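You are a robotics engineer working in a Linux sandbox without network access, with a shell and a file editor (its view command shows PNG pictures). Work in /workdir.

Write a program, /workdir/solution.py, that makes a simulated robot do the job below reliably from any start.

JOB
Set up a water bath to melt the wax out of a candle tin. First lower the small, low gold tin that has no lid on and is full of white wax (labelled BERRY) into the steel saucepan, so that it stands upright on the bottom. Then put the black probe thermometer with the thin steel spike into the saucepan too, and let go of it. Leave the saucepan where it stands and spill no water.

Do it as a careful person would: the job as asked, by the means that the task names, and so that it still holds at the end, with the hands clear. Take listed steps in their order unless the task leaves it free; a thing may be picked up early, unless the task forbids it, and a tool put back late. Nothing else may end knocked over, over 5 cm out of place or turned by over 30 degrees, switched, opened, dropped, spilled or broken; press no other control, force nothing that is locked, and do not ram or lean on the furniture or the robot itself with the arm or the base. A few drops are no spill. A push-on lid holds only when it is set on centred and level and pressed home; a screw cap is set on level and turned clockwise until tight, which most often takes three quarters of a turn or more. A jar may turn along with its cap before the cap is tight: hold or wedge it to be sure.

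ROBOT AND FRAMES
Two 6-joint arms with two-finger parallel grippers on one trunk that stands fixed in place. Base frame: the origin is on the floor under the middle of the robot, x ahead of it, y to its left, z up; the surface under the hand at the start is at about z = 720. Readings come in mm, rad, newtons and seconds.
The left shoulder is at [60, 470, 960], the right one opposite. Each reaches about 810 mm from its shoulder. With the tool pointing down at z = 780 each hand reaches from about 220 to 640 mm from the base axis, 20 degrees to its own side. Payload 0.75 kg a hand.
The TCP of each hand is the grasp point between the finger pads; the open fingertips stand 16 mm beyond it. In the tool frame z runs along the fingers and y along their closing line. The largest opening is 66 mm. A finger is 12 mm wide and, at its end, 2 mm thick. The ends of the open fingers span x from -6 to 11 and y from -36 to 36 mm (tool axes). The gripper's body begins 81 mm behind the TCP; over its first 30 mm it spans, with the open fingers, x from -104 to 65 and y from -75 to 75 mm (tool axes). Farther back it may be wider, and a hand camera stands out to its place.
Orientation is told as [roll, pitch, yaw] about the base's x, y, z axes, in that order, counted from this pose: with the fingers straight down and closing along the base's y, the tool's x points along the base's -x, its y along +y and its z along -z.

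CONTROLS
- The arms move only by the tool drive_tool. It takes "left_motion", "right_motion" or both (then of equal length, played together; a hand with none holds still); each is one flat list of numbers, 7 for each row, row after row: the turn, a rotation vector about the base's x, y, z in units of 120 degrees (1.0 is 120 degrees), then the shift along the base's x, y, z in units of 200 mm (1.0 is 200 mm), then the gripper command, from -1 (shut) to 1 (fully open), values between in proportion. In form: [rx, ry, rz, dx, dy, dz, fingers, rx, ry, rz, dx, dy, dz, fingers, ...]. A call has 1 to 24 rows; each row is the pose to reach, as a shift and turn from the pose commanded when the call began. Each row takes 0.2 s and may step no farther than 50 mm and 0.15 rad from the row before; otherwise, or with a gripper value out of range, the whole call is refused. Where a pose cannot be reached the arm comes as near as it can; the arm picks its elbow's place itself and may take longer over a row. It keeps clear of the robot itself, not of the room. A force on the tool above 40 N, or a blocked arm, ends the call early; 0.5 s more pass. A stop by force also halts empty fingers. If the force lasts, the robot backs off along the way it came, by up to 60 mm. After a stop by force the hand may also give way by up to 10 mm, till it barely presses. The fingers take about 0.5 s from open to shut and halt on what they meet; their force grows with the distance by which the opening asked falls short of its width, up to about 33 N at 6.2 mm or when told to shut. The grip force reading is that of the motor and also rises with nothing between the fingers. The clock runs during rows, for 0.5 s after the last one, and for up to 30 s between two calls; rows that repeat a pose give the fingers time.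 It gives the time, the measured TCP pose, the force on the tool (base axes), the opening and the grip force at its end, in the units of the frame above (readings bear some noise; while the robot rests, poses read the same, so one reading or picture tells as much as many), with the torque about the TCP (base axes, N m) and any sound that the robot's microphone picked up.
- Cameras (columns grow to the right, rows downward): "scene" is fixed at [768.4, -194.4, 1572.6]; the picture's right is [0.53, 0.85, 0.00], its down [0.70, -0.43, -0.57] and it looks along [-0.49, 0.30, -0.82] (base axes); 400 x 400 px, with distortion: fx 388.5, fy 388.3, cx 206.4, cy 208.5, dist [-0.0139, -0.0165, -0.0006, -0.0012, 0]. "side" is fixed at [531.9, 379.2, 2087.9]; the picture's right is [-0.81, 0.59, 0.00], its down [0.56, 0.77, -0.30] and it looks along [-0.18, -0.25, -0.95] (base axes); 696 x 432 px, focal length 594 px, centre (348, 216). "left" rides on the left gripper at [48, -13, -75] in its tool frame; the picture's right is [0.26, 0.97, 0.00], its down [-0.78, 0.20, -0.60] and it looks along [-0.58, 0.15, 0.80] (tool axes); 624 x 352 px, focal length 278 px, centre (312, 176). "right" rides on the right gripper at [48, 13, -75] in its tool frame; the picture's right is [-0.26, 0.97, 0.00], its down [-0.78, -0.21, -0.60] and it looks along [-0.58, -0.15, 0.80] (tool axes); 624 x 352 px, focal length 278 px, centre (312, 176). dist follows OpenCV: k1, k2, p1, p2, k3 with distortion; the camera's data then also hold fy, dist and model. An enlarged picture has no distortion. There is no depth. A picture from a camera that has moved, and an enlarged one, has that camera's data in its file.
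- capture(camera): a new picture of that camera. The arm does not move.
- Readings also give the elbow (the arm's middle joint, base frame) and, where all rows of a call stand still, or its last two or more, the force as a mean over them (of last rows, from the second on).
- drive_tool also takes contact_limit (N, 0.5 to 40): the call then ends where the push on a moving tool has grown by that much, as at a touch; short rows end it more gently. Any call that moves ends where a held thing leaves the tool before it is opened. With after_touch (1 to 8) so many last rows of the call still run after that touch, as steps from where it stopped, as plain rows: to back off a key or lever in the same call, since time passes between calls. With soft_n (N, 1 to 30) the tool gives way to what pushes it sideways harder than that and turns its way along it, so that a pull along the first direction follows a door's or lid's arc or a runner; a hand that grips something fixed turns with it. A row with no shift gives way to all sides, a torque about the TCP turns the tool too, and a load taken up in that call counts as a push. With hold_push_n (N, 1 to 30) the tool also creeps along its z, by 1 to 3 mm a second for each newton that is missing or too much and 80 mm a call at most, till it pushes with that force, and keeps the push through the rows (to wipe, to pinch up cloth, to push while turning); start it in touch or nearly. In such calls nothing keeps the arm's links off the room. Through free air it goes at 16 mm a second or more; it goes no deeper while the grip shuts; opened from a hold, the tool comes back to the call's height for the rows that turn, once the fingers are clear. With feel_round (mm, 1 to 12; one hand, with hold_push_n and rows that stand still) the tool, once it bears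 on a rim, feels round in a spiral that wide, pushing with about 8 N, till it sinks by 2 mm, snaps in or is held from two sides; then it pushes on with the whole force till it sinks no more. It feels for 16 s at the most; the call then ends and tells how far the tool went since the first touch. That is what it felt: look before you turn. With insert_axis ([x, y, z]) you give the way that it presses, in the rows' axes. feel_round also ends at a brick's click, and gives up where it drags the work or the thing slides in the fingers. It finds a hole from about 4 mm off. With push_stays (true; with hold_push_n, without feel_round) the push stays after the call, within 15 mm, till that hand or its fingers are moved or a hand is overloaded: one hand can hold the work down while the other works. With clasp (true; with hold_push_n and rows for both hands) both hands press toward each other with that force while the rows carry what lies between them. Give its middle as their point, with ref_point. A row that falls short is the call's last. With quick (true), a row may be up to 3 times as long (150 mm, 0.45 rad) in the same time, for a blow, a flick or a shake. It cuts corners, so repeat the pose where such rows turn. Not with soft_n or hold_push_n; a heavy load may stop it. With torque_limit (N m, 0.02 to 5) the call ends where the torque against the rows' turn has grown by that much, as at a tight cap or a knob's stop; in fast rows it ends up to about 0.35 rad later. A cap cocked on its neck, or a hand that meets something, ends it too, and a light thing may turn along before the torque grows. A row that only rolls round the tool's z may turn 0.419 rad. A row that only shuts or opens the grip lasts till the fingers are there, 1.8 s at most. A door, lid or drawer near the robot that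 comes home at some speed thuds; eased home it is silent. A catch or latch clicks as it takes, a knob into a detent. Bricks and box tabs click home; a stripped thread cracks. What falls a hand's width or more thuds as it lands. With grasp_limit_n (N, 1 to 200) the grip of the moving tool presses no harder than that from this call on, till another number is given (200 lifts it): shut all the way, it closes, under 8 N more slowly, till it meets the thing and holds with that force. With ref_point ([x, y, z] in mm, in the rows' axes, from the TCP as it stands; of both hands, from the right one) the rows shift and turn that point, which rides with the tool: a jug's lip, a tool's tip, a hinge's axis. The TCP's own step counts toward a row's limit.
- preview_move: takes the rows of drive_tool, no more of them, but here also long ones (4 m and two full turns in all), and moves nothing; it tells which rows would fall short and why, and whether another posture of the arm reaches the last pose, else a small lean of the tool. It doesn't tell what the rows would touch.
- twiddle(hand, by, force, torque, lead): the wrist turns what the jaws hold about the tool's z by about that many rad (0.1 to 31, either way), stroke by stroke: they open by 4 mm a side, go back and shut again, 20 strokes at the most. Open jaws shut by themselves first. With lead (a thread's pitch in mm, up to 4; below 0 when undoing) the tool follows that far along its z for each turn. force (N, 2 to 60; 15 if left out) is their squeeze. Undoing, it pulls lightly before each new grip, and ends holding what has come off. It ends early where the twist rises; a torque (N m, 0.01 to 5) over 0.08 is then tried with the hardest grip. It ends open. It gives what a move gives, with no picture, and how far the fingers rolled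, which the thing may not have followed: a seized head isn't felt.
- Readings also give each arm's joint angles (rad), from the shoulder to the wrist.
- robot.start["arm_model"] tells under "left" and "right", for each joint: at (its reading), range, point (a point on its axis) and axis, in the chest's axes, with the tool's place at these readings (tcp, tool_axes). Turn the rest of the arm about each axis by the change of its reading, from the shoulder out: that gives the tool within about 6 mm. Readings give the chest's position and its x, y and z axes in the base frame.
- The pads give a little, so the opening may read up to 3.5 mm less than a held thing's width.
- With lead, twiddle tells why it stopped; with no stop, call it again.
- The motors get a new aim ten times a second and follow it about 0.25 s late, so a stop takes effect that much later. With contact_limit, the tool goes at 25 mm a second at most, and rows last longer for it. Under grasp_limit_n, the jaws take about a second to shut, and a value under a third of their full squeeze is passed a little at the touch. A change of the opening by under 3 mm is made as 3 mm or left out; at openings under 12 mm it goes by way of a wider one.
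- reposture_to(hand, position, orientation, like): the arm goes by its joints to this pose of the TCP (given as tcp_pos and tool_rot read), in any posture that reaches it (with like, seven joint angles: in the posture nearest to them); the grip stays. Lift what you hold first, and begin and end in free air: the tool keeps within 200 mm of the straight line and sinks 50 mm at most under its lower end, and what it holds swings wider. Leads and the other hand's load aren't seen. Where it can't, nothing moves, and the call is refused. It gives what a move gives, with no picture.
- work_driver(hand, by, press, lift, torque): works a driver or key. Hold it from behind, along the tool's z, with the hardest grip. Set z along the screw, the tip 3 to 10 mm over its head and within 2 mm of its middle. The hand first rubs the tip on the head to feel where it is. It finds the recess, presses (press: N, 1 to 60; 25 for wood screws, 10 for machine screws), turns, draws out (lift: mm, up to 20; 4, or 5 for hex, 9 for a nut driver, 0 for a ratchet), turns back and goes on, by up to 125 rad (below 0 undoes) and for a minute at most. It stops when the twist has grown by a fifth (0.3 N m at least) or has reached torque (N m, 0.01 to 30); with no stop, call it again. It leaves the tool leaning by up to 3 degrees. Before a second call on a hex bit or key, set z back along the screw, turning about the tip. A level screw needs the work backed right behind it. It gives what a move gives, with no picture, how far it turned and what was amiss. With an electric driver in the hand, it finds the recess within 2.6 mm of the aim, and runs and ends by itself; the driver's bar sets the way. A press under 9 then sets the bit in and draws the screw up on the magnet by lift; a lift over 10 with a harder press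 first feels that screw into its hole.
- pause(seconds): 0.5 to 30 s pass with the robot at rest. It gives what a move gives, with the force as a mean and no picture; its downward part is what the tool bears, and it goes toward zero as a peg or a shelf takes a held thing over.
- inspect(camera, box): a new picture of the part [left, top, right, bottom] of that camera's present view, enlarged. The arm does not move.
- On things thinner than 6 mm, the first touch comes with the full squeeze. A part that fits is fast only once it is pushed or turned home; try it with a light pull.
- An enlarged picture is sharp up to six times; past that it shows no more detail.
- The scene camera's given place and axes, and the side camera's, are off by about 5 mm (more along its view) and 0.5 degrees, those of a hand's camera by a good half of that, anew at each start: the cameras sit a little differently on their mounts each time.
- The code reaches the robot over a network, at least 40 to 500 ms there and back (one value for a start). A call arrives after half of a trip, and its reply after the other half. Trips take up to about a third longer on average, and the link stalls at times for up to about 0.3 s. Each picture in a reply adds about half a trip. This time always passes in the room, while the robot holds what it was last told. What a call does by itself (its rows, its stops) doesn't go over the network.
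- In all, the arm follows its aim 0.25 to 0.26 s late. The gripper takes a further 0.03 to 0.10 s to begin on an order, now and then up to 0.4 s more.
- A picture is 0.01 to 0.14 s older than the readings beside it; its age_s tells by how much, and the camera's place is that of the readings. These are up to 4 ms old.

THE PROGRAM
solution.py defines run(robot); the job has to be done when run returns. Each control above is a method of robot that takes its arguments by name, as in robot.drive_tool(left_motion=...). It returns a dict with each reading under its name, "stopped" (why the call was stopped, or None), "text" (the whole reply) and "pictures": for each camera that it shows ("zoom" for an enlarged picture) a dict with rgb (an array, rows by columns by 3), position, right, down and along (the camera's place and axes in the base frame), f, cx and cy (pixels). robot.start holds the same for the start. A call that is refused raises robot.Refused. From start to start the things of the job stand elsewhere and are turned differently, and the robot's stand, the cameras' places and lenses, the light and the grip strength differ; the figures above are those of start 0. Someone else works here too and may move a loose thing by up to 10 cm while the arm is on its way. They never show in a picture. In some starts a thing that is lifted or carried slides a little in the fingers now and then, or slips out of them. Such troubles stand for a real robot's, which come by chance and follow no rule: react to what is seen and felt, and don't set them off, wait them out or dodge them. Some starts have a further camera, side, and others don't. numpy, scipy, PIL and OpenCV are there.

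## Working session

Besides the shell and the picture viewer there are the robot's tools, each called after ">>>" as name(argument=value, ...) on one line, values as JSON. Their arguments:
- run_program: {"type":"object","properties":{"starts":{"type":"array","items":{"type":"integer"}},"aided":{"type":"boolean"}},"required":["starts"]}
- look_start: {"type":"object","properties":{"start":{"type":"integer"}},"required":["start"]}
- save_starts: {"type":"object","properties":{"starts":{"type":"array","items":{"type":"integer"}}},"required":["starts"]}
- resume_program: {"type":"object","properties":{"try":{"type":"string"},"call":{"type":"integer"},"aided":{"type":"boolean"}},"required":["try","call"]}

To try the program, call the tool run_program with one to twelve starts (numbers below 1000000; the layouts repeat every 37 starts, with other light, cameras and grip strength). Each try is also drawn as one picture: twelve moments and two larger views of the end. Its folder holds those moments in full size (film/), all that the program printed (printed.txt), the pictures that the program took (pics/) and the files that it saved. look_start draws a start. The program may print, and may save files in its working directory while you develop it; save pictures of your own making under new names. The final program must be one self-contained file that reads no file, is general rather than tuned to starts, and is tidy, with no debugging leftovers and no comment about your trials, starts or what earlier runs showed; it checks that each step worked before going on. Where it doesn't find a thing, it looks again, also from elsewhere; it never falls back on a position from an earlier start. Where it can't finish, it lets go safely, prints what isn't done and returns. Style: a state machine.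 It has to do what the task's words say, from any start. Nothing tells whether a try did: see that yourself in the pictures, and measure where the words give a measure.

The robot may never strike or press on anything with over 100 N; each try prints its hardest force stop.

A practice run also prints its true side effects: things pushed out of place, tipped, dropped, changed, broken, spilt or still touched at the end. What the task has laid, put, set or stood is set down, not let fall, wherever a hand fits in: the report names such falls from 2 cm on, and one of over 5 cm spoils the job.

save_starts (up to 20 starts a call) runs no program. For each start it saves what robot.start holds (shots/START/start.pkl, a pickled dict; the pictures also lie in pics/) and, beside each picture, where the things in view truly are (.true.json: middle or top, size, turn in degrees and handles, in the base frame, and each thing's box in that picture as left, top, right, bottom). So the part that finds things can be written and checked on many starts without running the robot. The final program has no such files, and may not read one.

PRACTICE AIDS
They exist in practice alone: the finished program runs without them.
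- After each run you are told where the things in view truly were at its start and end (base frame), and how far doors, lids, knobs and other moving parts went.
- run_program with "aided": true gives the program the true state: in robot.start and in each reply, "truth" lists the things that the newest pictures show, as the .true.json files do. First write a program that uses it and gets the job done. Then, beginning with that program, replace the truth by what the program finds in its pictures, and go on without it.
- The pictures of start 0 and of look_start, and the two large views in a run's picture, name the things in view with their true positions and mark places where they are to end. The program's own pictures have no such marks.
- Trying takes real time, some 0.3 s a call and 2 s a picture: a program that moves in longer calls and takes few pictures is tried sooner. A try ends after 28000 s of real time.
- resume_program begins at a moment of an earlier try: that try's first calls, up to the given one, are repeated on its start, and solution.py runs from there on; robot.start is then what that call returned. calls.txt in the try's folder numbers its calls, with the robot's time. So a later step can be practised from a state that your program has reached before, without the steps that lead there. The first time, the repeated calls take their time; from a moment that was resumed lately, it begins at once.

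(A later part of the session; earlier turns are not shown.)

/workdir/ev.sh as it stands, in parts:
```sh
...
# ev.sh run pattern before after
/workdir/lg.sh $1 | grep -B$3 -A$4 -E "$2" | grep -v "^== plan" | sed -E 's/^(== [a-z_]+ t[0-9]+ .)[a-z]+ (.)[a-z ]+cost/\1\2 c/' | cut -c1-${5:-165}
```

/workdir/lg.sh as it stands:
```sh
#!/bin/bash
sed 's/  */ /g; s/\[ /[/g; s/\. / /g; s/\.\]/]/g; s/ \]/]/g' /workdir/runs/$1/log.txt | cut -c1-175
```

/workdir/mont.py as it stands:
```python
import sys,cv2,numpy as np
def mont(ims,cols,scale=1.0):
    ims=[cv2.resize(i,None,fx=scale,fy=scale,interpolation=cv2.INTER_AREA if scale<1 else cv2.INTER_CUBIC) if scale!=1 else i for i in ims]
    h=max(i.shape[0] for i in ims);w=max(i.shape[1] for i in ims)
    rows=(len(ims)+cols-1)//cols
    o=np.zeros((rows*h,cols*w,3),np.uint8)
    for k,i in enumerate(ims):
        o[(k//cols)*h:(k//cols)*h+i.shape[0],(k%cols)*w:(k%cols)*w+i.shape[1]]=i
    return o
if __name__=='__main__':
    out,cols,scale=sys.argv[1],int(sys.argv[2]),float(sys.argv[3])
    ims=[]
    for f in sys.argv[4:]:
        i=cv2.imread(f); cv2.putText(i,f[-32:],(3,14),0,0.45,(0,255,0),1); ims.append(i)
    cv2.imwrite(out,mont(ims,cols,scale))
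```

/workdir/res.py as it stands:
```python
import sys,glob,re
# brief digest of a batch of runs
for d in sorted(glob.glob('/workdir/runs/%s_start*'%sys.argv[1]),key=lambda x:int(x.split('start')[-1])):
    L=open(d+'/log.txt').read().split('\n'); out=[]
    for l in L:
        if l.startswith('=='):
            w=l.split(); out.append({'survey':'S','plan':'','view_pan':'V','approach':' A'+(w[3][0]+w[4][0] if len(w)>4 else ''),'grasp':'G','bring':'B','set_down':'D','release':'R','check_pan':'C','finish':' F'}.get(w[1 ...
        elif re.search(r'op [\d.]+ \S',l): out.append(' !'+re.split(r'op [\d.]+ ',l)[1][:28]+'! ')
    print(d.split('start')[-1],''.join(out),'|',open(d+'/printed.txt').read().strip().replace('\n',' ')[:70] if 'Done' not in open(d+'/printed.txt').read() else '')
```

>>> run_program(starts=[17,19,20,21,22,23])

```text
start 17: the program ran to its end; ended at 204 s after 206 calls; force stops 0; side effects: none; picture: runs/009_start17/film.png
truly, at the start (base frame, mm): candle tin middle [465.0, -107.0, 738.0], turned 88.0 degrees; saucepan top [400.0, 150.0, 726.0], turned 90.0 degrees; probe thermometer middle [296.0, -55.0, 728.0], turned 139.0 degrees; saucepan middle [400.0, 222.0, 763.0], turned 90.0 degrees; tin lid middle [350.0, -300.0, 726.0], turned -90.0 degrees; notebook cover middle [588.0, -340.0, 726.0], turned to -0.0 degrees (shut 0.0, open 178.0); paper tissue middle [615.0, -287.0, 720.0], its own corners [[543.0, -274.0, 720.0], [597.0, -358.0, 720.0], [686.0, -301.0, 720.0], [633.0, -217.0, 720.0]], 100% lying open; scale tare button middle [659.0, -150.0, 744.0], slid to -0.0 (shut 0.0, open 1.0); scale power button middle [657.0, -133.0, 744.0], slid to -0.0 (shut 0.0, open 1.0); crumpled tissue middle [555.0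, 24.0, 729.0], its own corners [[528.0, 60.0, 726.0], [534.0, -3.0, 720.0], [582.0, -6.0, 720.0], [576.0, 49.0, 721.0]], 61% lying open; scale light button middle [662.0, -167.0, 744.0], slid to -0.0 (shut 0.0, open 1.0); notebook middle [588.0, -340.0, 723.0], turned -76.0 degrees; rag middle [701.0, -224.0, 730.0], its own corners [[655.0, -192.0, 724.0], [675.0, -253.0, 722.0], [739.0, -259.0, 725.0], [738.0, -193.0, 726.0]], 54% lying open; kitchen scale middle [719.0, -111.0, 741.0], turned -83.0 degrees; wooden stick middle [734.0, -47.0, 765.0], turned -108.0 degrees; spoon middle [540.0, -485.0, 729.0], turned 6.0 degrees
truly, at the end (base frame, mm): candle tin middle [411.0, 171.0, 744.0], turned 154.0 degrees; saucepan top [402.0, 148.0, 726.0], turned 90.0 degrees; probe thermometer middle [390.0, 137.0, 773.0], turned -21.0 degrees; saucepan middle [402.0, 220.0, 763.0], turned 90.0 degrees; tin lid middle [350.0, -300.0, 726.0], turned -90.0 degrees; thermometer power button middle [332.0, 160.0, 818.0], slid to -0.0 (shut 0.0, open 1.0); thermometer hold button middle [363.0, 148.0, 800.0], slid to -0.0 (shut 0.0, open 1.0); fresh tissue middle [529.0, -600.0, 721.0], its own corners [[480.0, -545.0, 721.0], [470.0, -644.0, 720.0], [573.0, -655.0, 720.0], [582.0, -556.0, 720.0]], 100% lying open; spoon middle [540.0, -485.0, 729.0], turned 6.0 degrees; notebook cover middle [588.0, -340.0, 726.0], turned to -0.0 degrees (shut 0.0, open 178.0); notebook middle [588.0, -340.0, 723.0], turned -76.0 degrees
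truly, parts that move: notebook cover turns from 0 (shut) to 178 (open) degrees: -0 at the start, -0 to -0 on the way, -0 at the end; scale tare button slides from 0 (shut) to 1 (open) mm: -0 at the start, -0 to -0 on the way, -0 at the end; scale power button slides from 0 (shut) to 1 (open) mm: -0 at the start, -0 to -0 on the way, -0 at the end; scale light button slides from 0 (shut) to 1 (open) mm: -0 at the start, -0 to -0 on the way, -0 at the end; thermometer power button slides from 0 (shut) to 1 (open) mm: -0 at the start, -0 to -0 on the way, -0 at the end; thermometer hold button slides from 0 (shut) to 1 (open) mm: -0 at the start, -0 to -0 on the way, -0 at the end; lighter button slides from 0 (shut) to 4 (open) mm: -0 at the start, -0 to -0 on the way, -0 at the end
Done: the tin stands in the saucepan and the thermometer leans in it.
t204 surveys 1 approaches 5 grasps 5 put_back

start 19: the program ran to its end; ended at 157 s after 160 calls; force stops 0; side effects: none; picture: runs/009_start19/film.png
truly, at the start (base frame, mm): candle tin middle [509.0, -118.0, 738.0], turned 17.0 degrees; saucepan top [437.0, 131.0, 726.0], turned 150.0 degrees; probe thermometer middle [313.0, -119.0, 728.0], turned 86.0 degrees; saucepan middle [375.0, 167.0, 763.0], turned 150.0 degrees; thermometer hold button middle [310.0, -157.0, 738.0], slid to -0.0 (shut 0.0, open 1.0); thermometer power button middle [307.0, -195.0, 738.0], slid to -0.0 (shut 0.0, open 1.0); tin lid middle [400.0, -350.0, 726.0], turned -90.0 degrees; crumpled tissue middle [605.0, -26.0, 729.0], its own corners [[578.0, 10.0, 726.0], [584.0, -53.0, 720.0], [632.0, -56.0, 720.0], [626.0, -1.0, 721.0]], 61% lying open; black pen middle [752.0, 160.0, 725.0], turned 111.0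 degrees; lighter middle [694.0, 18.0, 726.0], turned -60.0 degrees
truly, at the end (base frame, mm): candle tin middle [433.0, 162.0, 744.0], turned 64.0 degrees; saucepan top [437.0, 131.0, 726.0], turned 150.0 degrees; probe thermometer middle [432.0, 121.0, 773.0], turned 13.0 degrees; saucepan middle [375.0, 167.0, 763.0], turned 150.0 degrees; tin lid middle [400.0, -350.0, 726.0], turned -90.0 degrees; thermometer power button middle [372.0, 108.0, 818.0], slid to -0.0 (shut 0.0, open 1.0); thermometer hold button middle [404.0, 116.0, 800.0], slid to -0.0 (shut 0.0, open 1.0); spoon middle [590.0, -535.0, 729.0], turned 6.0 degrees
truly, parts that move: thermometer hold button slides from 0 (shut) to 1 (open) mm: -0 at the start, -0 to -0 on the way, -0 at the end; thermometer power button slides from 0 (shut) to 1 (open) mm: -0 at the start, -0 to -0 on the way, -0 at the end; scale power button slides from 0 (shut) to 1 (open) mm: -0 at the start, -0 to -0 on the way, -0 at the end; scale tare button slides from 0 (shut) to 1 (open) mm: -0 at the start, -0 to -0 on the way, -0 at the end; scale light button slides from 0 (shut) to 1 (open) mm: -0 at the start, -0 to -0 on the way, -0 at the end; notebook cover turns from 0 (shut) to 178 (open) degrees: -0 at the start, -0 to -0 on the way, -0 at the end; lighter button slides from 0 (shut) to 4 (open) mm: -0 at the start, -0 to -0 on the way, -0 at the end
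Done: the tin stands in the saucepan and the thermometer leans in it.
t157 surveys 1 approaches 4 grasps 4

start 20: the program ran to its end; ended at 196 s after 173 calls; force stops 0; side effects: none; picture: runs/009_start20/film.png
truly, at the start (base frame, mm): candle tin middle [550.0, -104.0, 738.0], turned 100.0 degrees; saucepan top [477.0, 73.0, 726.0], turned 175.0 degrees; probe thermometer middle [357.0, -125.0, 728.0], turned 161.0 degrees; saucepan middle [405.0, 79.0, 763.0], turned 175.0 degrees; thermometer hold button middle [393.0, -138.0, 738.0], slid to -0.0 (shut 0.0, open 1.0); thermometer power button middle [429.0, -150.0, 738.0], slid to -0.0 (shut 0.0, open 1.0); tin lid middle [450.0, -300.0, 726.0], turned -90.0 degrees; crumpled tissue middle [655.0, 24.0, 729.0], its own corners [[628.0, 60.0, 726.0], [634.0, -3.0, 720.0], [682.0, -6.0, 720.0], [676.0, 49.0, 721.0]], 61% lying open; notebook cover middle [688.0, -340.0, 726.0], turned to -0.0 degrees (shut 0.0, open 178.0); notebook middle [688.0, -340.0, 723.0], turned -76.0 degrees; paper tissue middle [715.0, -287.0, 720.0], its own corners [[643.0, -274.0, 720.0], [697.0, -358.0, 720.0], [786.0, -301.0, 720.0], [733.0, -217.0, 720.0]], 100% lying open; scale power button middle [757.0, -133.0, 744.0], slid to -0.0 (shut 0.0, open 1.0)
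truly, at the end (base frame, mm): candle tin middle [451.0, 84.0, 744.0], turned 40.0 degrees; saucepan top [477.0, 73.0, 726.0], turned 175.0 degrees; probe thermometer middle [491.0, 78.0, 773.0], turned -98.0 degrees; saucepan middle [405.0, 79.0, 763.0], turned 175.0 degrees; tin lid middle [450.0, -300.0, 726.0], turned -90.0 degrees; thermometer power button middle [497.0, 140.0, 818.0], slid to -0.0 (shut 0.0, open 1.0)
truly, parts that move: thermometer hold button slides from 0 (shut) to 1 (open) mm: -0 at the start, -0 to -0 on the way, -0 at the end; thermometer power button slides from 0 (shut) to 1 (open) mm: -0 at the start, -0 to -0 on the way, -0 at the end; notebook cover turns from 0 (shut) to 178 (open) degrees: -0 at the start, -0 to -0 on the way, -0 at the end; scale power button slides from 0 (shut) to 1 (open) mm: -0 at the start, -0 to -0 on the way, -0 at the end; scale tare button slides from 0 (shut) to 1 (open) mm: -0 at the start, -0 to -0 on the way, -0 at the end; scale light button slides from 0 (shut) to 1 (open) mm: -0 at the start, -0 to -0 on the way, -0 at the end; lighter button slides from 0 (shut) to 4 (open) mm: -0 at the start, -0 to -0 on the way, -0 at the end
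Done: the tin stands in the saucepan and the thermometer leans in it.
t196 surveys 1 approaches 4 grasps 4

start 21: the program ran to its end; ended at 184 s after 169 calls; force stops 0; side effects: none; picture: runs/009_start21/film.png
truly, at the start (base frame, mm): candle tin middle [401.0, -42.0, 738.0], turned 165.0 degrees; saucepan top [314.0, 120.0, 726.0], turned 92.0 degrees; probe thermometer middle [357.0, -145.0, 728.0], turned -156.0 degrees; saucepan middle [312.0, 192.0, 763.0], turned 92.0 degrees; thermometer hold button middle [392.0, -129.0, 738.0], slid to -0.0 (shut 0.0, open 1.0); tin lid middle [300.0, -300.0, 726.0], turned -90.0 degrees; scale power button middle [607.0, -133.0, 744.0], slid to -0.0 (shut 0.0, open 1.0); scale tare button middle [609.0, -150.0, 744.0], slid to -0.0 (shut 0.0, open 1.0); scale light button middle [612.0, -167.0, 744.0], slid to -0.0 (shut 0.0, open 1.0); crumpled tissue middle [505.0, 24.0, 729.0], its own corners [[478.0, 60.0, 726.0], [484.0, -3.0, 720.0], [532.0, -6.0, 720.0], [526.0, 49.0, 721.0]], 61% lying open; paper tissue middle [565.0, -287.0, 720.0], its own corners [[493.0, -274.0, 720.0], [547.0, -358.0, 720.0], [636.0, -301.0, 720.0], [583.0, -217.0, 720.0]], 100% lying open; notebook cover middle [538.0, -340.0, 726.0], turned to -0.0 degrees (shut 0.0, open 178.0); notebook middle [538.0, -340.0, 723.0], turned -76.0 degrees; rag middle [651.0, -224.0, 730.0], its own corners [[605.0, -192.0, 724.0], [625.0, -253.0, 722.0], [689.0, -259.0, 725.0], [688.0, -193.0, 726.0]], 54% lying open; kitchen scale middle [669.0, -111.0, 741.0], turned -83.0 degrees; wooden stick middle [684.0, -47.0, 765.0], turned -108.0 degrees
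truly, at the end (base frame, mm): candle tin middle [289.0, 108.0, 744.0], turned 149.0 degrees; saucepan top [314.0, 120.0, 726.0], turned 92.0 degrees; probe thermometer middle [316.0, 133.0, 773.0], turned -41.0 degrees; saucepan middle [312.0, 192.0, 763.0], turned 92.0 degrees; tin lid middle [300.0, -300.0, 726.0], turned -90.0 degrees; thermometer power button middle [268.0, 173.0, 818.0], slid to -0.0 (shut 0.0, open 1.0); spoon middle [490.0, -485.0, 729.0], turned 6.0 degrees; fresh tissue middle [479.0, -600.0, 721.0], its own corners [[430.0, -545.0, 721.0], [420.0, -644.0, 720.0], [523.0, -655.0, 720.0], [532.0, -556.0, 720.0]], 100% lying open; thermometer hold button middle [293.0, 151.0, 800.0], slid to -0.0 (shut 0.0, open 1.0); notebook cover middle [538.0, -340.0, 726.0], turned to -0.0 degrees (shut 0.0, open 178.0); notebook middle [538.0, -340.0, 723.0], turned -76.0 degrees; paper tissue middle [565.0, -287.0, 720.0], its own corners [[493.0, -274.0, 720.0], [547.0, -358.0, 720.0], [636.0, -301.0, 720.0], [583.0, -217.0, 720.0]], 100% lying open
truly, parts that move: thermometer hold button slides from 0 (shut) to 1 (open) mm: -0 at the start, -0 to -0 on the way, -0 at the end; scale power button slides from 0 (shut) to 1 (open) mm: -0 at the start, -0 to -0 on the way, -0 at the end; scale tare button slides from 0 (shut) to 1 (open) mm: -0 at the start, -0 to -0 on the way, -0 at the end; scale light button slides from 0 (shut) to 1 (open) mm: -0 at the start, -0 to -0 on the way, -0 at the end; notebook cover turns from 0 (shut) to 178 (open) degrees: -0 at the start, -0 to -0 on the way, -0 at the end; thermometer power button slides from 0 (shut) to 1 (open) mm: -0 at the start, -0 to -0 on the way, -0 at the end; lighter button slides from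 0 (shut) to 4 (open) mm: -0 at the start, -0 to -0 on the way, -0 at the end; gas knob turns from 0 (shut) to -120 (open) degrees: -0 at the start, -0 to -0 on the way, -0 at the end
Done: the tin stands in the saucepan and the thermometer leans in it.
t184 surveys 1 approaches 4 grasps 4

start 22: the program ran to its end; ended at 488 s after 470 calls; force stops 0; side effects: none; picture: runs/009_start22/film.png
truly, at the start (base frame, mm): candle tin middle [475.0, 34.0, 738.0], turned 33.0 degrees; saucepan top [458.0, 219.0, 726.0], turned 87.0 degrees; probe thermometer middle [278.0, -90.0, 728.0], turned -170.0 degrees; saucepan middle [461.0, 291.0, 763.0], turned 87.0 degrees; tin lid middle [400.0, -250.0, 726.0], turned -90.0 degrees; crumpled tissue middle [605.0, 74.0, 729.0], its own corners [[578.0, 110.0, 726.0], [584.0, 47.0, 720.0], [632.0, 44.0, 720.0], [626.0, 99.0, 721.0]], 61% lying open
truly, at the end (base frame, mm): candle tin middle [446.0, 242.0, 744.0], turned 40.0 degrees; saucepan top [460.0, 219.0, 726.0], turned 88.0 degrees; probe thermometer middle [461.0, 204.0, 773.0], turned 33.0 degrees; saucepan middle [462.0, 291.0, 763.0], turned 88.0 degrees; thermometer power button middle [408.0, 172.0, 818.0], slid to -0.0 (shut 0.0, open 1.0); thermometer hold button middle [436.0, 190.0, 800.0], slid to -0.0 (shut 0.0, open 1.0); tin lid middle [400.0, -250.0, 726.0], turned -90.0 degrees; fresh tissue middle [579.0, -550.0, 721.0], its own corners [[530.0, -495.0, 721.0], [520.0, -594.0, 720.0], [623.0, -605.0, 720.0], [632.0, -506.0, 720.0]], 100% lying open; spoon middle [590.0, -435.0, 729.0], turned 6.0 degrees
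truly, parts that move: thermometer hold button slides from 0 (shut) to 1 (open) mm: -0 at the start, -0 to -0 on the way, -0 at the end; thermometer power button slides from 0 (shut) to 1 (open) mm: -0 at the start, -0 to -0 on the way, -0 at the end; lighter button slides from 0 (shut) to 4 (open) mm: -0 at the start, -0 to -0 on the way, -0 at the end; scale power button slides from 0 (shut) to 1 (open) mm: -0 at the start, -0 to -0 on the way, -0 at the end; scale tare button slides from 0 (shut) to 1 (open) mm: -0 at the start, -0 to -0 on the way, -0 at the end; scale light button slides from 0 (shut) to 1 (open) mm: -0 at the start, -0 to -0 on the way, -0 at the end; notebook cover turns from 0 (shut) to 178 (open) degrees: -0 at the start, -0 to -0 on the way, -0 at the end
Done: the tin stands in the saucepan and the thermometer leans in it.
t488 surveys 5 approaches 11 grasps 8 recover search lost recover search put_back put_back lost search lost search

start 23: the program ran to its end; ended at 196 s after 220 calls; force stops 0; side effects: none; picture: runs/009_start23/film.png
truly, at the start (base frame, mm): candle tin middle [473.0, -138.0, 738.0], turned 73.0 degrees; saucepan top [372.0, 61.0, 726.0], turned 80.0 degrees; probe thermometer middle [279.0, -114.0, 728.0], turned -170.0 degrees; saucepan middle [384.0, 132.0, 763.0], turned 80.0 degrees; tin lid middle [350.0, -300.0, 726.0], turned -90.0 degrees; crumpled tissue middle [555.0, 24.0, 729.0], its own corners [[528.0, 60.0, 726.0], [534.0, -3.0, 720.0], [582.0, -6.0, 720.0], [576.0, 49.0, 721.0]], 61% lying open; notebook cover middle [588.0, -340.0, 726.0], turned to -0.0 degrees (shut 0.0, open 178.0); notebook middle [588.0, -340.0, 723.0], turned -76.0 degrees; paper tissue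 middle [615.0, -287.0, 720.0], its own corners [[543.0, -274.0, 720.0], [597.0, -358.0, 720.0], [686.0, -301.0, 720.0], [633.0, -217.0, 720.0]], 100% lying open
truly, at the end (base frame, mm): candle tin middle [395.0, 62.0, 744.0], turned 54.0 degrees; saucepan top [371.0, 57.0, 726.0], turned 81.0 degrees; probe thermometer middle [349.0, 63.0, 774.0], turned -83.0 degrees; saucepan middle [383.0, 128.0, 763.0], turned 81.0 degrees; tin lid middle [350.0, -300.0, 726.0], turned -90.0 degrees; fresh tissue middle [529.0, -600.0, 721.0], its own corners [[480.0, -545.0, 721.0], [470.0, -644.0, 720.0], [573.0, -655.0, 720.0], [582.0, -556.0, 720.0]], 100% lying open; spoon middle [540.0, -485.0, 729.0], turned 6.0 degrees; thermometer power button middle [343.0, 124.0, 820.0], slid to -0.0 (shut 0.0, open 1.0); notebook cover middle [588.0, -340.0, 726.0], turned to -0.0 degrees (shut 0.0, open 178.0); notebook middle [588.0, -340.0, 723.0], turned -76.0 degrees; thermometer hold button middle [347.0, 92.0, 801.0], slid to -0.0 (shut 0.0, open 1.0)
truly, parts that move: notebook cover turns from 0 (shut) to 178 (open) degrees: -0 at the start, -0 to -0 on the way, -0 at the end; thermometer hold button slides from 0 (shut) to 1 (open) mm: -0 at the start, -0 to -0 on the way, -0 at the end; thermometer power button slides from 0 (shut) to 1 (open) mm: -0 at the start, -0 to -0 on the way, -0 at the end; lighter button slides from 0 (shut) to 4 (open) mm: -0 at the start, -0 to -0 on the way, -0 at the end; scale power button slides from 0 (shut) to 1 (open) mm: -0 at the start, -0 to -0 on the way, -0 at the end; scale tare button slides from 0 (shut) to 1 (open) mm: -0 at the start, -0 to -0 on the way, -0 at the end; scale light button slides from 0 (shut) to 1 (open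) mm: -0 at the start, -0 to -0 on the way, -0 at the end
Done: the tin stands in the saucepan and the thermometer leans in it.
t196 surveys 1 approaches 6 grasps 5 put_back put_back put_back
```

```bash
cd /workdir && python3 res.py 009 && ./lg.sh 009_start22 | grep -E "^==|fit|op [0-9.]+ [a-zA-Z]" | grep -v "^== plan" | sed -E 's/^(== [a-z_]+ t[0-9]+ .)[a-z]+ (.)[a-z ]+cost/\1\2 c/; s/ skew.*//' | cut -c1-125 | sed -n '22,110p'
```

```text
17 S ArcG <put_back>R ArcGBDRV AlcGBDRC ArtGBDR AltGBDRC F | 
19 S ArcGBDRV AlcGBDRC ArtGBDR AltGBDRC F | 
20 S ArcGBDRV AlcGBDRC ArtGBDR AltGBDRC F | 
21 S ArcGBDRV AlcGBDRC ArtGBDR AltGBDRC F | 
22 SV Alc <recover> <search>S AlcGB !stopped in row 3 (left hand)!  <lost> <recover> <search>S AlcGBDRC Art Art ArtGBDR AltGBDBDBDB <put_back>R AltGBDBDBDB <put_back>R AltG !stopped in row 1 (left hand)!  <lost> <search>S AltGB !stopped in row 1 (left hand)!  <lost> <search>S AltGBDRC F | 
23 SV ArcG <put_back>R Arc ArcGB <put_back>R ArcG <put_back>R ArcGBDRC ArtGBDRC F | 
 fit o013 candl NO sup 0.01 seen 0.73 [501.2 181.8 727] d [4.5 -0.5 0.4] n [0 -0] yaw 0
 fit o014 sauce ok sup 0.79 seen 0.72 [459.9 218.8 720.7] d [-2.3 0.5 0.1] n [0 1.5] yaw 88
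 fit o014 sauce ok sup 0.81 seen 0.73 [459.9 218.7 720.7] d [0.6 0.4 0.1] n [0.1 1.6] yaw -0
 fit o014 candl NO sup 0.04 seen 0.93 [424.7 287.8 726.4] d [-5.4 -8.6 1.4] n [-0 -0.1] yaw -0
 fit o014 candl NO sup 0.02 seen 0.89 [460.5 298.3 725] d [0.4 0.5 -0] n [0 0] yaw -0
 fit o014 candl NO sup 0.00 seen 1.00 [457 146.3 725.1] d [0 0 0] n [0 0] yaw 0
== search t31 lc c 7.1 src [476.6 35.9 717.6] hold [0.9 0 26.1] [0 -10 0] place [479.4 219 727.5] 0
== survey t36 lc c 7.1 src [476.6 35.9 717.6] hold [0.9 0 26.1] [0 -10 0] place [479.4 219 727.5] 0
 fit o016 candl ok sup 0.77 seen 1.00 [405 83.6 720] d [0 -0.4 0] n [0 0] yaw 0
== approach t36 lc c 2.4 src [405 83.6 720] hold [4 0 25.5] [0 5 0] place [448 245.1 725.1] -60
 fit o018 candl ok sup 0.98 seen 1.00 [418.2 85.7 721.6] d [13.2 2.1 1.6] n [0 0] yaw -75
 fit o019 candl ok sup 0.88 seen 1.00 [418.3 85.4 720.4] d [0.1 -0.3 -1.2] n [0.2 -1.3] yaw -75
 fit o020 candl ok sup 0.90 seen 1.00 [417.1 83.7 719.7] d [-1.5 0.4 -0.5] n [0.6 0.4] yaw -75
 fit o021 candl ok sup 0.93 seen 0.97 [417.7 83.9 718.1] d [-0 -0.2 -1.6] n [0 0] yaw -75
 fit o022 candl ok sup 0.94 seen 0.83 [417.1 83.8 717.9] d [-0.7 -0.2 -0.2] n [0 0] yaw -75
== grasp t47 lc c 2.4 src [417.1 83.8 717.9] hold [4 0 25.5] [0 5 0] place [448 245.1 725.1] -60
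 fit o023 candl ok sup 0.96 seen 0.72 [415.3 85.9 748.6] d [0.5 -1 -0.7] n [-0.5 0.2] yaw -75
== bring t51 lc c 2.4 src [417.1 83.8 717.9] hold [2.6 0.1 25] [-1 6.4 -0] place [448 245.1 725.1] -60
 l t53 cmd [0 0 81.4] [0 0 0] got [3.5 -3.4 83.7] [-0.3 -0.5 -0.3] at [419.4 80.1 857.3] F [5 -6 2] op 0.0 stopped in row 3 (
== lost t53 lc c 2.4 src [417.1 83.8 717.9] hold [2.6 0.1 25] [-1 6.4 -0] place [448 245.1 725.1] -60
== recover t57 lc c 2.4 src [417.1 83.8 717.9] hold [2.6 0.1 25] [-1 6.4 -0] place [448 245.1 725.1] -60
 fit o025 sauce ok sup 0.80 seen 0.79 [462.7 222.2 720] d [2.7 -2.1 1] n [-0.8 0.4] yaw 88
 fit o025 candl NO sup 0.08 seen 1.00 [439.6 285.6 725.9] d [-6.8 -13.1 0.6] n [-0 -0.2] yaw -0
 fit o025 candl NO sup 0.03 seen 0.90 [412.6 279.3 725.8] d [-0.7 -1.5 0.5] n [0.1 0] yaw -0
 fit o025 candl NO sup 0.00 seen 0.73 [417.8 207.2 725.3] d [0 0 0] n [0 0] yaw 0
 fit o026 sauce ok sup 0.87 seen 0.78 [461.8 222.5 723.1] d [2 -1.2 3.8] n [0.3 -0.4] yaw 88
 fit o026 candl NO sup 0.07 seen 0.94 [396.8 231.5 730.5] d [4.3 -6.1 0.9] n [0.1 -0.1] yaw 0
 fit o026 candl NO sup 0.04 seen 0.69 [408.7 164.5 730.1] d [2.8 5 0.5] n [-0.2 0.6] yaw 0
 fit o026 candl NO sup 0.00 seen 0.74 [482.4 173 729.6] d [0 0 0] n [0 0] yaw 0
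 fit o027 sauce ok sup 0.76 seen 0.77 [463.4 223.3 717.9] d [0.5 2.3 -5.8] n [-1.7 0.6] yaw 88
 fit o027 sauce ok sup 0.77 seen 0.76 [463.4 223.5 718.1] d [0.4 -3.5 -5.6] n [-1.6 0.4] yaw 0
 fit o027 candl NO sup 0.03 seen 0.75 [469.1 311.7 725.1] d [1.5 8.3 0.2] n [0.1 0] yaw -0
 fit o027 candl NO sup 0.09 seen 1.00 [500.3 273.4 725.4] d [2.6 -13.5 0.5] n [-0 -0.2] yaw -0
 fit o027 candl NO sup 0.00 seen 0.71 [418.1 246.4 724.9] d [0 0 0] n [0 0] yaw 0
== search t67 lc c 2.4 src [417.1 83.8 717.9] hold [2.6 0.1 25] [-1 6.4 -0] place [448 245.1 725.1] -60
== survey t72 lc c 2.4 src [417.1 83.8 717.9] hold [2.6 0.1 25] [-1 6.4 -0] place [448 245.1 725.1] -60
 fit o029 candl ok sup 0.79 seen 1.00 [408.1 82.6 720] d [-1.4 0.1 0] n [0 0] yaw 0
== approach t72 lc c 2.3 src [408.1 82.6 720] hold [4 0 25.5] [0 5 0] place [457.1 249.4 724.9] -90
 fit o031 candl ok sup 0.98 seen 1.00 [419.7 85.1 721] d [11.5 2.5 1] n [0 0] yaw -75
 fit o032 candl ok sup 0.89 seen 1.00 [419.6 85.4 720.3] d [-0.1 0.4 -0.7] n [0.9 -1.9] yaw -75
 fit o033 candl ok sup 0.90 seen 1.00 [420.2 82.6 719] d [-0.8 0.3 -1] n [0.6 0.3] yaw -75
 fit o034 candl ok sup 0.90 seen 1.00 [420.8 82.7 718.2] d [-0.1 -0.2 -0.9] n [0 0] yaw -75
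 fit o035 candl ok sup 0.96 seen 0.82 [420.2 83 718.1] d [-0.7 0.3 -0.1] n [0 0] yaw -75
== grasp t84 lc c 2.3 src [420.2 83 718.1] hold [4 0 25.5] [0 5 0] place [457.1 249.4 724.9] -90
 fit o036 candl ok sup 0.96 seen 0.73 [419.2 83.2 749.7] d [0.4 -1 -0.5] n [-0.3 0.4] yaw -75
== bring t87 lc c 2.3 src [420.2 83 718.1] hold [1.7 0.1 26.2] [-0.8 6.6 -0] place [457.1 249.4 724.9] -90
 fit o037 candl ok sup 0.93 seen 0.72 [445.4 246.4 835.1] d [-0.4 0.5 0.7] n [0.1 0.5] yaw -60
 fit o037 sauce ok sup 0.86 seen 0.39 [464.3 220.5 719.9] d [7.1 -4.9 1] n [-2.6 2.1] yaw 88
== set_down t91 lc c 2.3 src [420.2 83 718.1] hold [2.1 -0.1 25.5] [-0.2 6 -0] place [448.5 244.4 725.8] -60
 fit o038 candl ok sup 0.97 seen 0.72 [448.1 243.5 729.8] d [0.5 -0.7 -1.1] n [-0.8 0.2] yaw -60
== release t99 lc c 2.3 src [420.2 83 718.1] hold [1.6 0.1 26.6] [-0.8 6.8 -0] place [448.5 244.4 725.8] -60
== check_pan t103 lc c 2.3 src [420.2 83 718.1] hold [1.6 0.1 26.6] [-0.8 6.8 -0] place [448.5 244.4 725.8] -60
 fit o039 sauce ok sup 0.83 seen 0.76 [463 221.4 721.4] d [2.6 -2.2 1.7] n [-0.7 0.6] yaw 88
 fit o039 candl ok sup 0.94 seen 1.00 [448.2 245.9 725.6] d [-0.2 -0.1 -0.8] n [-0.2 -0.1] yaw -0
== approach t111 rt c 5.0 src [308.1 -80.4 720] hold [1.7 0 19.1] [0 -7 0] place [320 0 720] 0
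 fit o040 therm NO sup 0.19 seen 1.00 [301 -83.5 715.9] d [-7 -3.1 -4.1] n [0 0] yaw -176
 fit o040 therm ok sup 0.73 seen 0.73 [324.3 -84.6 707.5] d [-7.8 -0.1 -12.5] n [0 0] yaw -168
 fit o041 therm ok sup 0.64 seen 0.72 [327.8 -79.9 712.2] d [3.6 4.6 4.6] n [-3.3 -0.7] yaw -167
 fit o041 therm ok sup 0.69 seen 0.91 [317.8 -81.9 708.1] d [3.5 2.7 0.6] n [-9.8 -2.1] yaw -168
 fit o042 therm ok sup 0.67 seen 0.74 [322.6 -78.8 714] d [-0.7 2.2 1.5] n [-0.9 -0.2] yaw -167
 fit o042 therm ok sup 0.82 seen 0.61 [347.3 -73 714.5] d [34.1 10 2] n [2.3 0.5] yaw 13
== approach t127 rt c 4.3 src [349.3 -72.5 715.5] hold [1.7 0 19.1] [0 -7 0] place [320 0 720] 0
 fit o043 therm NO sup 0.32 seen 0.99 [350.4 -72.1 715.7] d [1 0.4 0.2] n [0 0] yaw 13
 fit o043 therm ok sup 0.76 seen 0.72 [322.5 -78.4 721.1] d [-6.9 0.1 5.6] n [0 0] yaw -167
== approach t138 rt c 5.1 src [322.5 -78.4 721.1] hold [1.7 0 19.1] [0 -7 0] place [320 0 720] 0
 fit o044 therm ok sup 0.74 seen 0.95 [322.8 -85.5 709.4] d [0.3 -7.1 -11.7] n [0 0] yaw -168
 fit o044 therm ok sup 0.74 seen 0.95 [322.8 -85.4 709.5] d [-7.6 -1.1 -11.6] n [0 0] yaw -168
 fit o045 therm ok sup 0.70 seen 0.75 [319.3 -81.4 712.9] d [-3.4 4 3.6] n [-0.5 -0.1] yaw -167
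 fit o045 therm ok sup 0.71 seen 0.77 [318.9 -81.5 712.4] d [2.1 2 3.1] n [-1.1 -0.3] yaw -167
 fit o046 therm ok sup 0.80 seen 0.74 [316.9 -80.3 713.7] d [-1.8 1.3 0.7] n [-1.4 -0.3] yaw -167
 fit o046 therm ok sup 0.80 seen 0.74 [316.9 -80.3 713.7] d [6.2 3.3 0.7] n [-1.4 -0.3] yaw -167
 fit o047 therm ok sup 0.87 seen 0.77 [316.9 -78.8 716.4] d [1.2 1.8 2.6] n [0 0] yaw -167
== grasp t162 rt c 5.1 src [316.9 -78.8 716.4] hold [1.7 0 19.1] [0 -7 0] place [320 0 720] 0
 fit o048 therm ok sup 0.76 seen 0.65 [316.6 -81.4 751.5] d [0.5 0.3 0.4] n [0.2 0.2] yaw -165
== bring t168 rt c 5.1 src [346.9 -78.8 716.4] hold [2 0.1 17.7] [0.5 -7.2 -1.6] place [320 0 720] 0
 fit o049 therm ok sup 0.95 seen 0.63 [317.3 -3.6 745.1] d [0.5 0.2 -1.3] n [-3.1 0.3] yaw -1
== set_down t181 rt c 5.1 src [346.9 -78.8 716.4] hold [2.6 -0.1 18.9] [0.6 -4 -0.3] place [320 0 716.4] 0
 fit o050 therm ok sup 0.95 seen 0.63 [319.5 -1.4 725.3] d [0.4 -0.1 -0.5] n [0 0.2] yaw 0
== release t187 rt c 5.1 src [346.9 -78.8 716.4] hold [2.2 -0 19.4] [0.6 -4.1 -0.3] place [320 0 716.4] 0
 fit o051 therm ok sup 0.86 seen 0.73 [323.7 -0.8 716.3] d [2.6 -1.6 -1.6] n [0 0] yaw -0
== approach t197 lt c 1.3 src [323.7 -0.8 716.3] hold [1.7 0 19.1] [0 -7 0] place [423.9 183.9 788.2] 30
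 fit o052 therm ok sup 0.64 seen 0.96 [324.8 -2.2 714.2] d [1.1 -1.4 -2.1] n [0 0] yaw -5
 fit o052 therm ok sup 0.81 seen 1.00 [331.1 -3 716.1] d [-2.6 -0.2 -0.1] n [0 0] yaw -5
 fit o053 therm ok sup 0.83 seen 0.72 [329 -1.9 715.6] d [-2.1 1.1 -0.5] n [0.2 -0] yaw -5
 fit o054 therm ok sup 0.88 seen 0.73 [328.6 -2.3 715.9] d [-0.7 -0.4 0.3] n [0 -0] yaw -5
 fit o055 therm ok sup 0.92 seen 0.75 [327.4 -2.2 716.2] d [-1.2 0.1 0.3] n [0 0] yaw -6
== grasp t211 lt c 1.3 src [327.4 -2.2 716.2] hold [1.7 0 19.1] [0 -7 0] place [423.9 183.9 788.2] 30
 fit o056 therm ok sup 0.93 seen 0.61 [326.7 -1.4 749.2] d [0.8 0 1.5] n [-1.3 -0.7] yaw -5
== bring t215 lt c 1.3 src [327.4 -2.2 716.2] hold [5.1 -0.2 16.9] [-0.8 -5.7 -1] place [423.9 183.9 788.2] 30
```

```bash
cd /workdir && ./lg.sh 009_start22 | sed -n '/== bring t215/,/== put_back/p' | sed -E 's/^(== [a-z_]+ t[0-9]+ .)[a-z]+ (.)[a-z ]+cost/\1\2 c/; s/ skew.*//' | cut -c1-140 | head -48; python3 mont.py v/a.png 2 1 runs/009_start22/o040.jpg runs/009_start22/o042.jpg runs/009_start22/o057.jpg runs/009_start22/o058.jpg
```

```text
== bring t215 lt c 1.3 src [327.4 -2.2 716.2] hold [5.1 -0.2 16.9] [-0.8 -5.7 -1] place [423.9 183.9 788.2] 30
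 l t217 cmd [0 0 118.8] [0 0 0] got [2.2 -5.7 117.7] [0.1 0.1 -0.1] at [333.6 -7.9 883.9] F [-1 4 -10] op 20.0 
 l t220 cmd [101.5 198 18.5] [-7.7 29.3 35.8] got [100.1 194.6 38.2] [-8.6 28.4 35.1] at [433.7 186.7 922.1] F [-15 8 -5] op 19.8 
 l t220 cmd [1.4 3.4 -19.7] [0.2 1.8 -1.1] got [1.7 3.4 -13.3] [-0.2 1.6 -0.8] at [435.4 190.1 908.8] F [-16 9 -1] op 19.8 
 fit o057 therm ok sup 0.85 seen 0.62 [424.3 183.8 895.2] d [-0 0.1 -1.4] n [22 13.3] yaw 29
 fit o057 sauce ok sup 0.97 seen 0.33 [460.9 222.9 718.4] d [0.5 -0.5 -2] n [-0.2 -0.8] yaw 88
== set_down t220 lt c 1.3 src [327.4 -2.2 716.2] hold [5.3 -0.2 17.9] [-0.8 -2.9 -0.2] place [424.2 182.3 786.1] 30
 l t223 cmd [0.5 -1.3 -99.7] [-0.8 2.7 0.4] got [1.9 -2.6 -97] [-0.7 2.4 0.4] at [437.3 187.5 811.8] F [0 0 4] op 19.8 
 fit o058 therm ok sup 0.57 seen 0.74 [428.8 183.8 782.1] d [3.1 2.9 -16.7] n [13.8 8.2] yaw 30
 l t224 cmd [1 1.6 11.2] [-6.4 11.5 0.7] got [-0.9 3.2 6.4] [-6.3 11.4 0.1] at [436.4 190.7 818.2] F [-21 9 3] op 19.8 
 l t225 cmd [-0.3 -3 1.5] [-0.1 0 -0] got [0.4 -1 1] [-0.3 0.2 -0] at [436.8 189.7 819.2] F [-22 10 1] op 19.8 
 fit o059 therm ok sup 0.55 seen 0.82 [420.9 182 785] d [-1.7 -0.8 -7.5] n [31.4 18.2] yaw 30
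 l t226 cmd [-2.1 -2.9 13.7] [5.1 -8.6 -0.5] got [-2.6 -2.9 1.1] [5.3 -6.6 -0.2] at [434.2 186.8 820.3] F [21 -11 -6] op 19.8 
 l t227 cmd [0.5 -0 12.6] [-0.2 -2.1 0] got [1 0.3 12] [0.1 -2.3 0.2] at [435.2 187.1 832.3] F [21 -12 -5] op 19.8 
 fit o060 therm ok sup 0.63 seen 0.82 [424.6 183.2 796.1] d [-0.2 0.4 0.6] n [24.6 14.1] yaw 32
 l t228 cmd [-0 -0 -3] [0 0 0] got [-0.6 0.3 -1.2] [0.1 -0.1 0.1] at [434.6 187.4 831.1] F [22 -9 -3] op 19.8 
 l t229 cmd [-0 -0 -3] [0 0 0] got [0.9 -0.4 -0.2] [-0.1 -0.3 0.1] at [435.5 187 830.9] F [17 -8 -2] op 19.8 
 l t230 cmd [-0 -0 -3] [0 0 0] got [1 -0.4 -0.5] [-0.2 -0.3 -0] at [436.5 186.6 830.4] F [16 -7 -1] op 19.8 
 l t231 cmd [-0 -0 -3] [0 0 0] got [0.4 -0.5 -0.8] [-0.1 -0.3 0.1] at [436.9 186.1 829.6] F [15 -6 1] op 19.8 
 l t232 cmd [-0 -0 -3] [0 0 0] got [-0.1 0.3 -1.5] [-0.1 -0.1 -0.1] at [436.8 186.4 828.1] F [13 -5 1] op 19.8 
 l t232 cmd [-0 -0 -3] [0 0 0] got [0.3 0 -0.7] [-0.2 -0.2 0] at [437.1 186.4 827.4] F [8 -3 2] op 19.8 
 l t233 cmd [-0 -0 -3] [0 0 0] got [0.9 -0.6 -0.4] [-0.1 -0.3 0] at [438 185.8 827] F [6 -2 4] op 19.8 
 l t234 cmd [-0 -0 -3] [0 0 0] got [0.9 -0.4 -0.7] [-0.1 -0.3 -0] at [438.9 185.4 826.3] F [5 -2 6] op 19.8 
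 l t235 cmd [-0 -0 -3] [0 0 0] got [0.1 -0.2 -2.7] [-0 -0.1 -0.1] at [439 185.2 823.6] F [5 -2 5] op 19.8 
 l t236 cmd [-0 -0 -3] [0 0 0] got [0 -0.1 -2.8] [-0 -0.1 -0.1] at [439 185.1 820.8] F [6 -2 6] op 19.8 
 l t236 cmd [-0 -0 -3] [0 0 0] got [0.3 0 -2.7] [-0 -0 0] at [439.3 185.1 818.1] F [6 -3 5] op 19.8 
 l t237 cmd [-0 -0 -3] [0 0 0] got [-0.8 0.4 -3.9] [0.1 0.1 0.1] at [438.5 185.5 814.2] F [3 0 6] op 19.8 
 l t238 cmd [-0 -0 -3] [0 0 0] got [0.1 0.2 -2.1] [-0 -0 -0.1] at [438.6 185.7 812.1] F [4 -2 4] op 19.8 
 l t239 cmd [-0 -0 -3] [0 0 0] got [0 -0.2 -3.7] [0 0 0.1] at [438.6 185.5 808.4] F [5 -2 4] op 19.8 
 l t240 cmd [-0 -0 -3] [0 0 0] got [0.1 0.1 -2.5] [0 -0 0] at [438.7 185.6 805.9] F [5 -2 4] op 19.8 
 l t241 cmd [-0 -0 -1.5] [0 0 0] got [-0.2 -0.1 -1.1] [-0 0 -0] at [438.5 185.5 804.8] F [6 -2 6] op 19.8 
 l t242 cmd [0 0 100.2] [0 0 0] got [-4.1 0.7 76.3] [0.9 2.3 -0.2] at [434.4 186.2 881.1] F [-4 1 -9] op 19.8 
 l t243 cmd [4.1 -0.7 23.9] [-0.9 -2.3 0.1] got [4.9 -1.3 23.9] [-0.7 -2.3 0] at [439.3 184.9 905] F [-4 1 -8] op 19.8 
== bring t243 lt c 1.3 src [327.4 -2.2 716.2] hold [-8.3 -1.6 37] [-0.8 -0.5 -1.2] place [424.2 182.3 786.1] 30
 l t244 cmd [-4.9 1.4 19.4] [0 1.5 -1.1] got [-3.9 1.3 19.6] [0.1 1.2 -1.1] at [435.4 186.2 924.6] F [-4 1 -9] op 19.8 
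 fit o061 therm ok sup 0.60 seen 0.81 [425.1 181.8 889] d [-0.2 -0.4 0.7] n [25.1 14.6] yaw 30
 fit o061 sauce ok sup 0.95 seen 0.28 [459.3 222.5 717.7] d [-1.4 0.7 -0.7] n [1.1 -0.1] yaw 88
== set_down t244 lt c 1.3 src [327.4 -2.2 716.2] hold [-8.5 -1.4 36.3] [-0.8 -1.8 -1.1] place [424.4 182.8 785.4] 30
 l t246 cmd [-1.2 0.6 -93.4] [0.7 -0.9 0] got [1.8 0.3 -70.1] [-0.7 -2.7 0.5] at [437.2 186.5 854.5] F [5 -2 4] op 19.8 
 l t247 cmd [-3 0.3 -23.3] [1.4 1.8 -0.3] got [-6.1 1 -24.4] [1.6 1.9 -0.8] at [431.1 187.5 830.1] F [-6 5 4] op 19.8 
 l t248 cmd [2.3 -1.2 -0.7] [-0.2 -0.1 0.3] got [0.3 -0.2 -3.2] [0.2 0.2 0.5] at [431.4 187.3 826.9] F [-17 11 4] op 19.8 
 fit o062 therm ok sup 0.63 seen 0.82 [421.6 183.9 790.6] d [0.1 0.4 -0.5] n [23.9 13.3] yaw 31
 l t249 cmd [-0 -0 -3] [0 0 0] got [0.6 -0.1 -2.9] [0.1 -0 0.1] at [432 187.2 824] F [-16 10 3] op 19.8 
 l t250 cmd [-0 -0 -3] [0 0 0] got [1.2 -0.6 -1.6] [-0.1 -0.3 0.1] at [433.2 186.6 822.4] F [-6 4 4] op 19.8 
 l t251 cmd [-0 -0 -3] [0 0 0] got [0.3 -0.3 -2.6] [0.1 0.1 -0.1] at [433.5 186.3 819.8] F [-7 5 4] op 19.8 
 l t251 cmd [-0 -0 -3] [0 0 0] got [0.1 0 -2.7] [-0.1 -0.1 -0.1] at [433.6 186.3 817.1] F [-6 4 4] op 19.8 
 l t252 cmd [-0 -0 -3] [0 0 0] got [0.4 0 -3.4] [0 -0 0] at [434 186.3 813.7] F [-6 3 4] op 19.8 
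 l t253 cmd [-0 -0 -3] [0 0 0] got [0.8 -0.9 -1.2] [-0.3 -0.3 -0.2] at [434.8 185.4 812.5] F [1 0 5] op 19.8 
```

View /workdir/v/a.png

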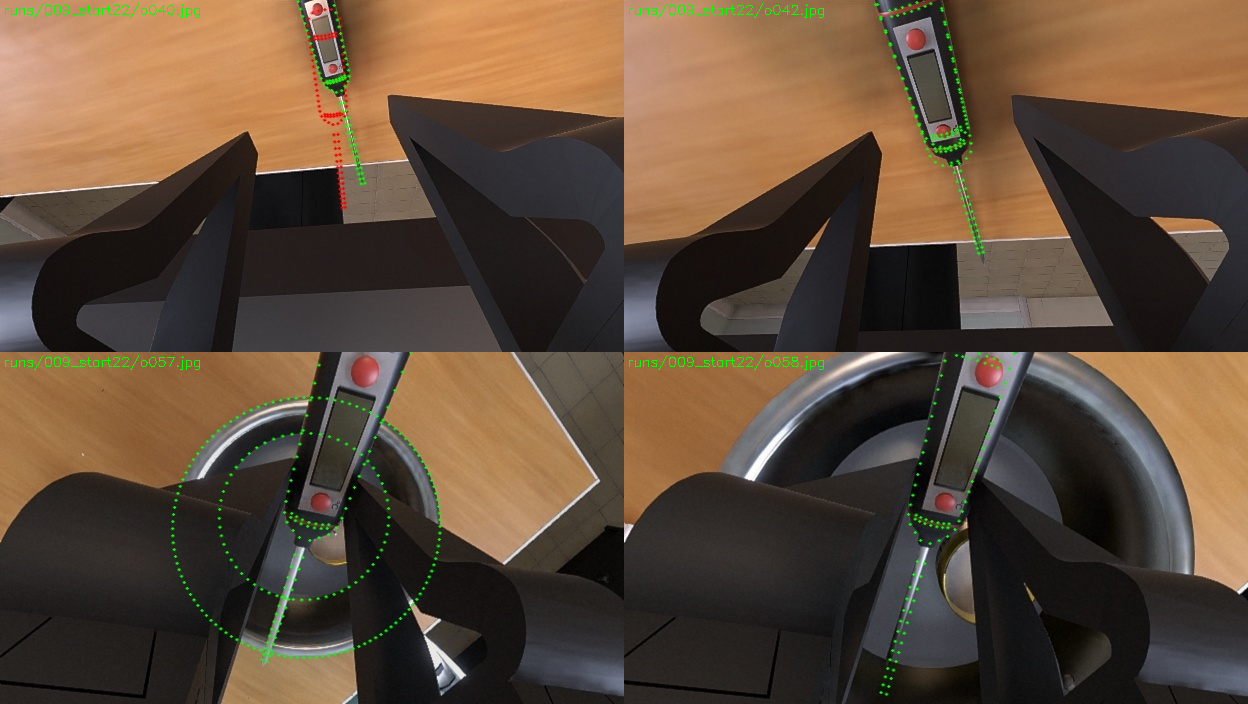

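```bash
cd /workdir && sed -n '/^class Probe(Thing)/,/^def best_fit/p' src_v2/b_vision.py | sed -n '1,8p;30,90p'
```

```text
class Probe(Thing):
    name, size, middle = "thermometer", 150.0, 10.0
    reaches, least_support = (5, 3, 2, 1.5, 1.2), 0.66
    REAR = np.array([-PROBE_GRIP, 0, PROBE_AXIS])
    TIP = np.array([PROBE_LENGTH - PROBE_GRIP, 0, PROBE_AXIS])

    @staticmethod
    def candidates(view, near, half, count):
    @staticmethod
    def spread(height, tilt):
        return [15, 15, height, 0.06, tilt, 0.1]

    @staticmethod
    def face(eye):
        """The edges that show against any ground: red rings and buttons, the panel and the spike."""
        side = unit(np.cross(AHEAD, eye - PROBE_AXIS * UP))
        groups = []
        for sign in (1, -1):
            spike = np.linspace(92, 188, 16)[:, None] * AHEAD + 1.7 * sign * side
            groups.append(edge_group(spike, -sign * side, 0.7 * PALE + 0.3 * LIGHT))
            groups.append(edge_group(np.linspace([18, 6.3 * sign, 8.5], [61, 6.3 * sign, 8.5], 6),
                                     [0, -sign, 0], 0.3 * LIGHT, 0.5))
            end = 39.3 + 23.7 * sign
            groups.append(edge_group(np.linspace([end, -4.5, 8.5], [end, 4.5, 8.5], 3), -sign * AHEAD, 0.3 * LIGHT, 0.5))
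            for ring in (11.7, 68.2):
                arc = [[ring + 0.9 * sign, y, 8.3 * np.sqrt(1 - (y / 10.5) ** 2)] for y in (-4.5, -1.5, 1.5, 4.5)]
                groups.append(edge_group(np.array(arc), -sign * AHEAD, -GOLD, 0.7))
        for button in (20.6, 58.0):
            groups.append(round_edge(3.2, 9.0, -GOLD, 1.0, 8) + np.pad(button * AHEAD, (0, 7)))
        return np.vstack(groups) + np.pad(Probe.REAR, (0, 7))

    @staticmethod
    def edges(eye):
        side = unit(np.cross(AHEAD, eye - PROBE_AXIS * UP))
        radii = np.array([0, 10.5, PROBE_AXIS])
        flank = radii ** 2 * side / np.linalg.norm(radii * side)
        axis = Probe.REAR + np.linspace(5, 68, 16)[:, None] * AHEAD
        return np.vstack([Probe.face(eye)] + [edge_group(axis + sign * flank, -sign * side, 0.5 * (PALE - LIGHT), 1.5)
                                              for sign in (1, -1)])

    @staticmethod
    def solids(spare):
        return [Probe.REAR + list(product((-spare, end + spare), (-y - spare, y + spare), (-z, z)))
                for end, y, z in ((PROBE_BODY, 10.5, PROBE_AXIS), (PROBE_LENGTH, 2, 2))]


class ProbeAloft(Probe):
    """The thermometer off the table, where its black outline and its spike may not show."""
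    edges, least_support = Probe.face, 0.45

    @staticmethod
    def likeliest(view, poses, count):
        """Of many poses, those whose rings and buttons fall on the reddest pixels."""
        marks = Probe.REAR + [[11.7, 0, 8.3], [20.6, 0, 9], [58, 0, 9], [68.2, 0, 8.3]]
        red = np.nan_to_num(-view.sample(view.project(poses.points(marks))) @ GOLD)
        return [poses[k] for k in np.argsort(-red.clip(0, 0.3).sum(1))[:count]]


def best_fit(view, thing, starts, spread):
```

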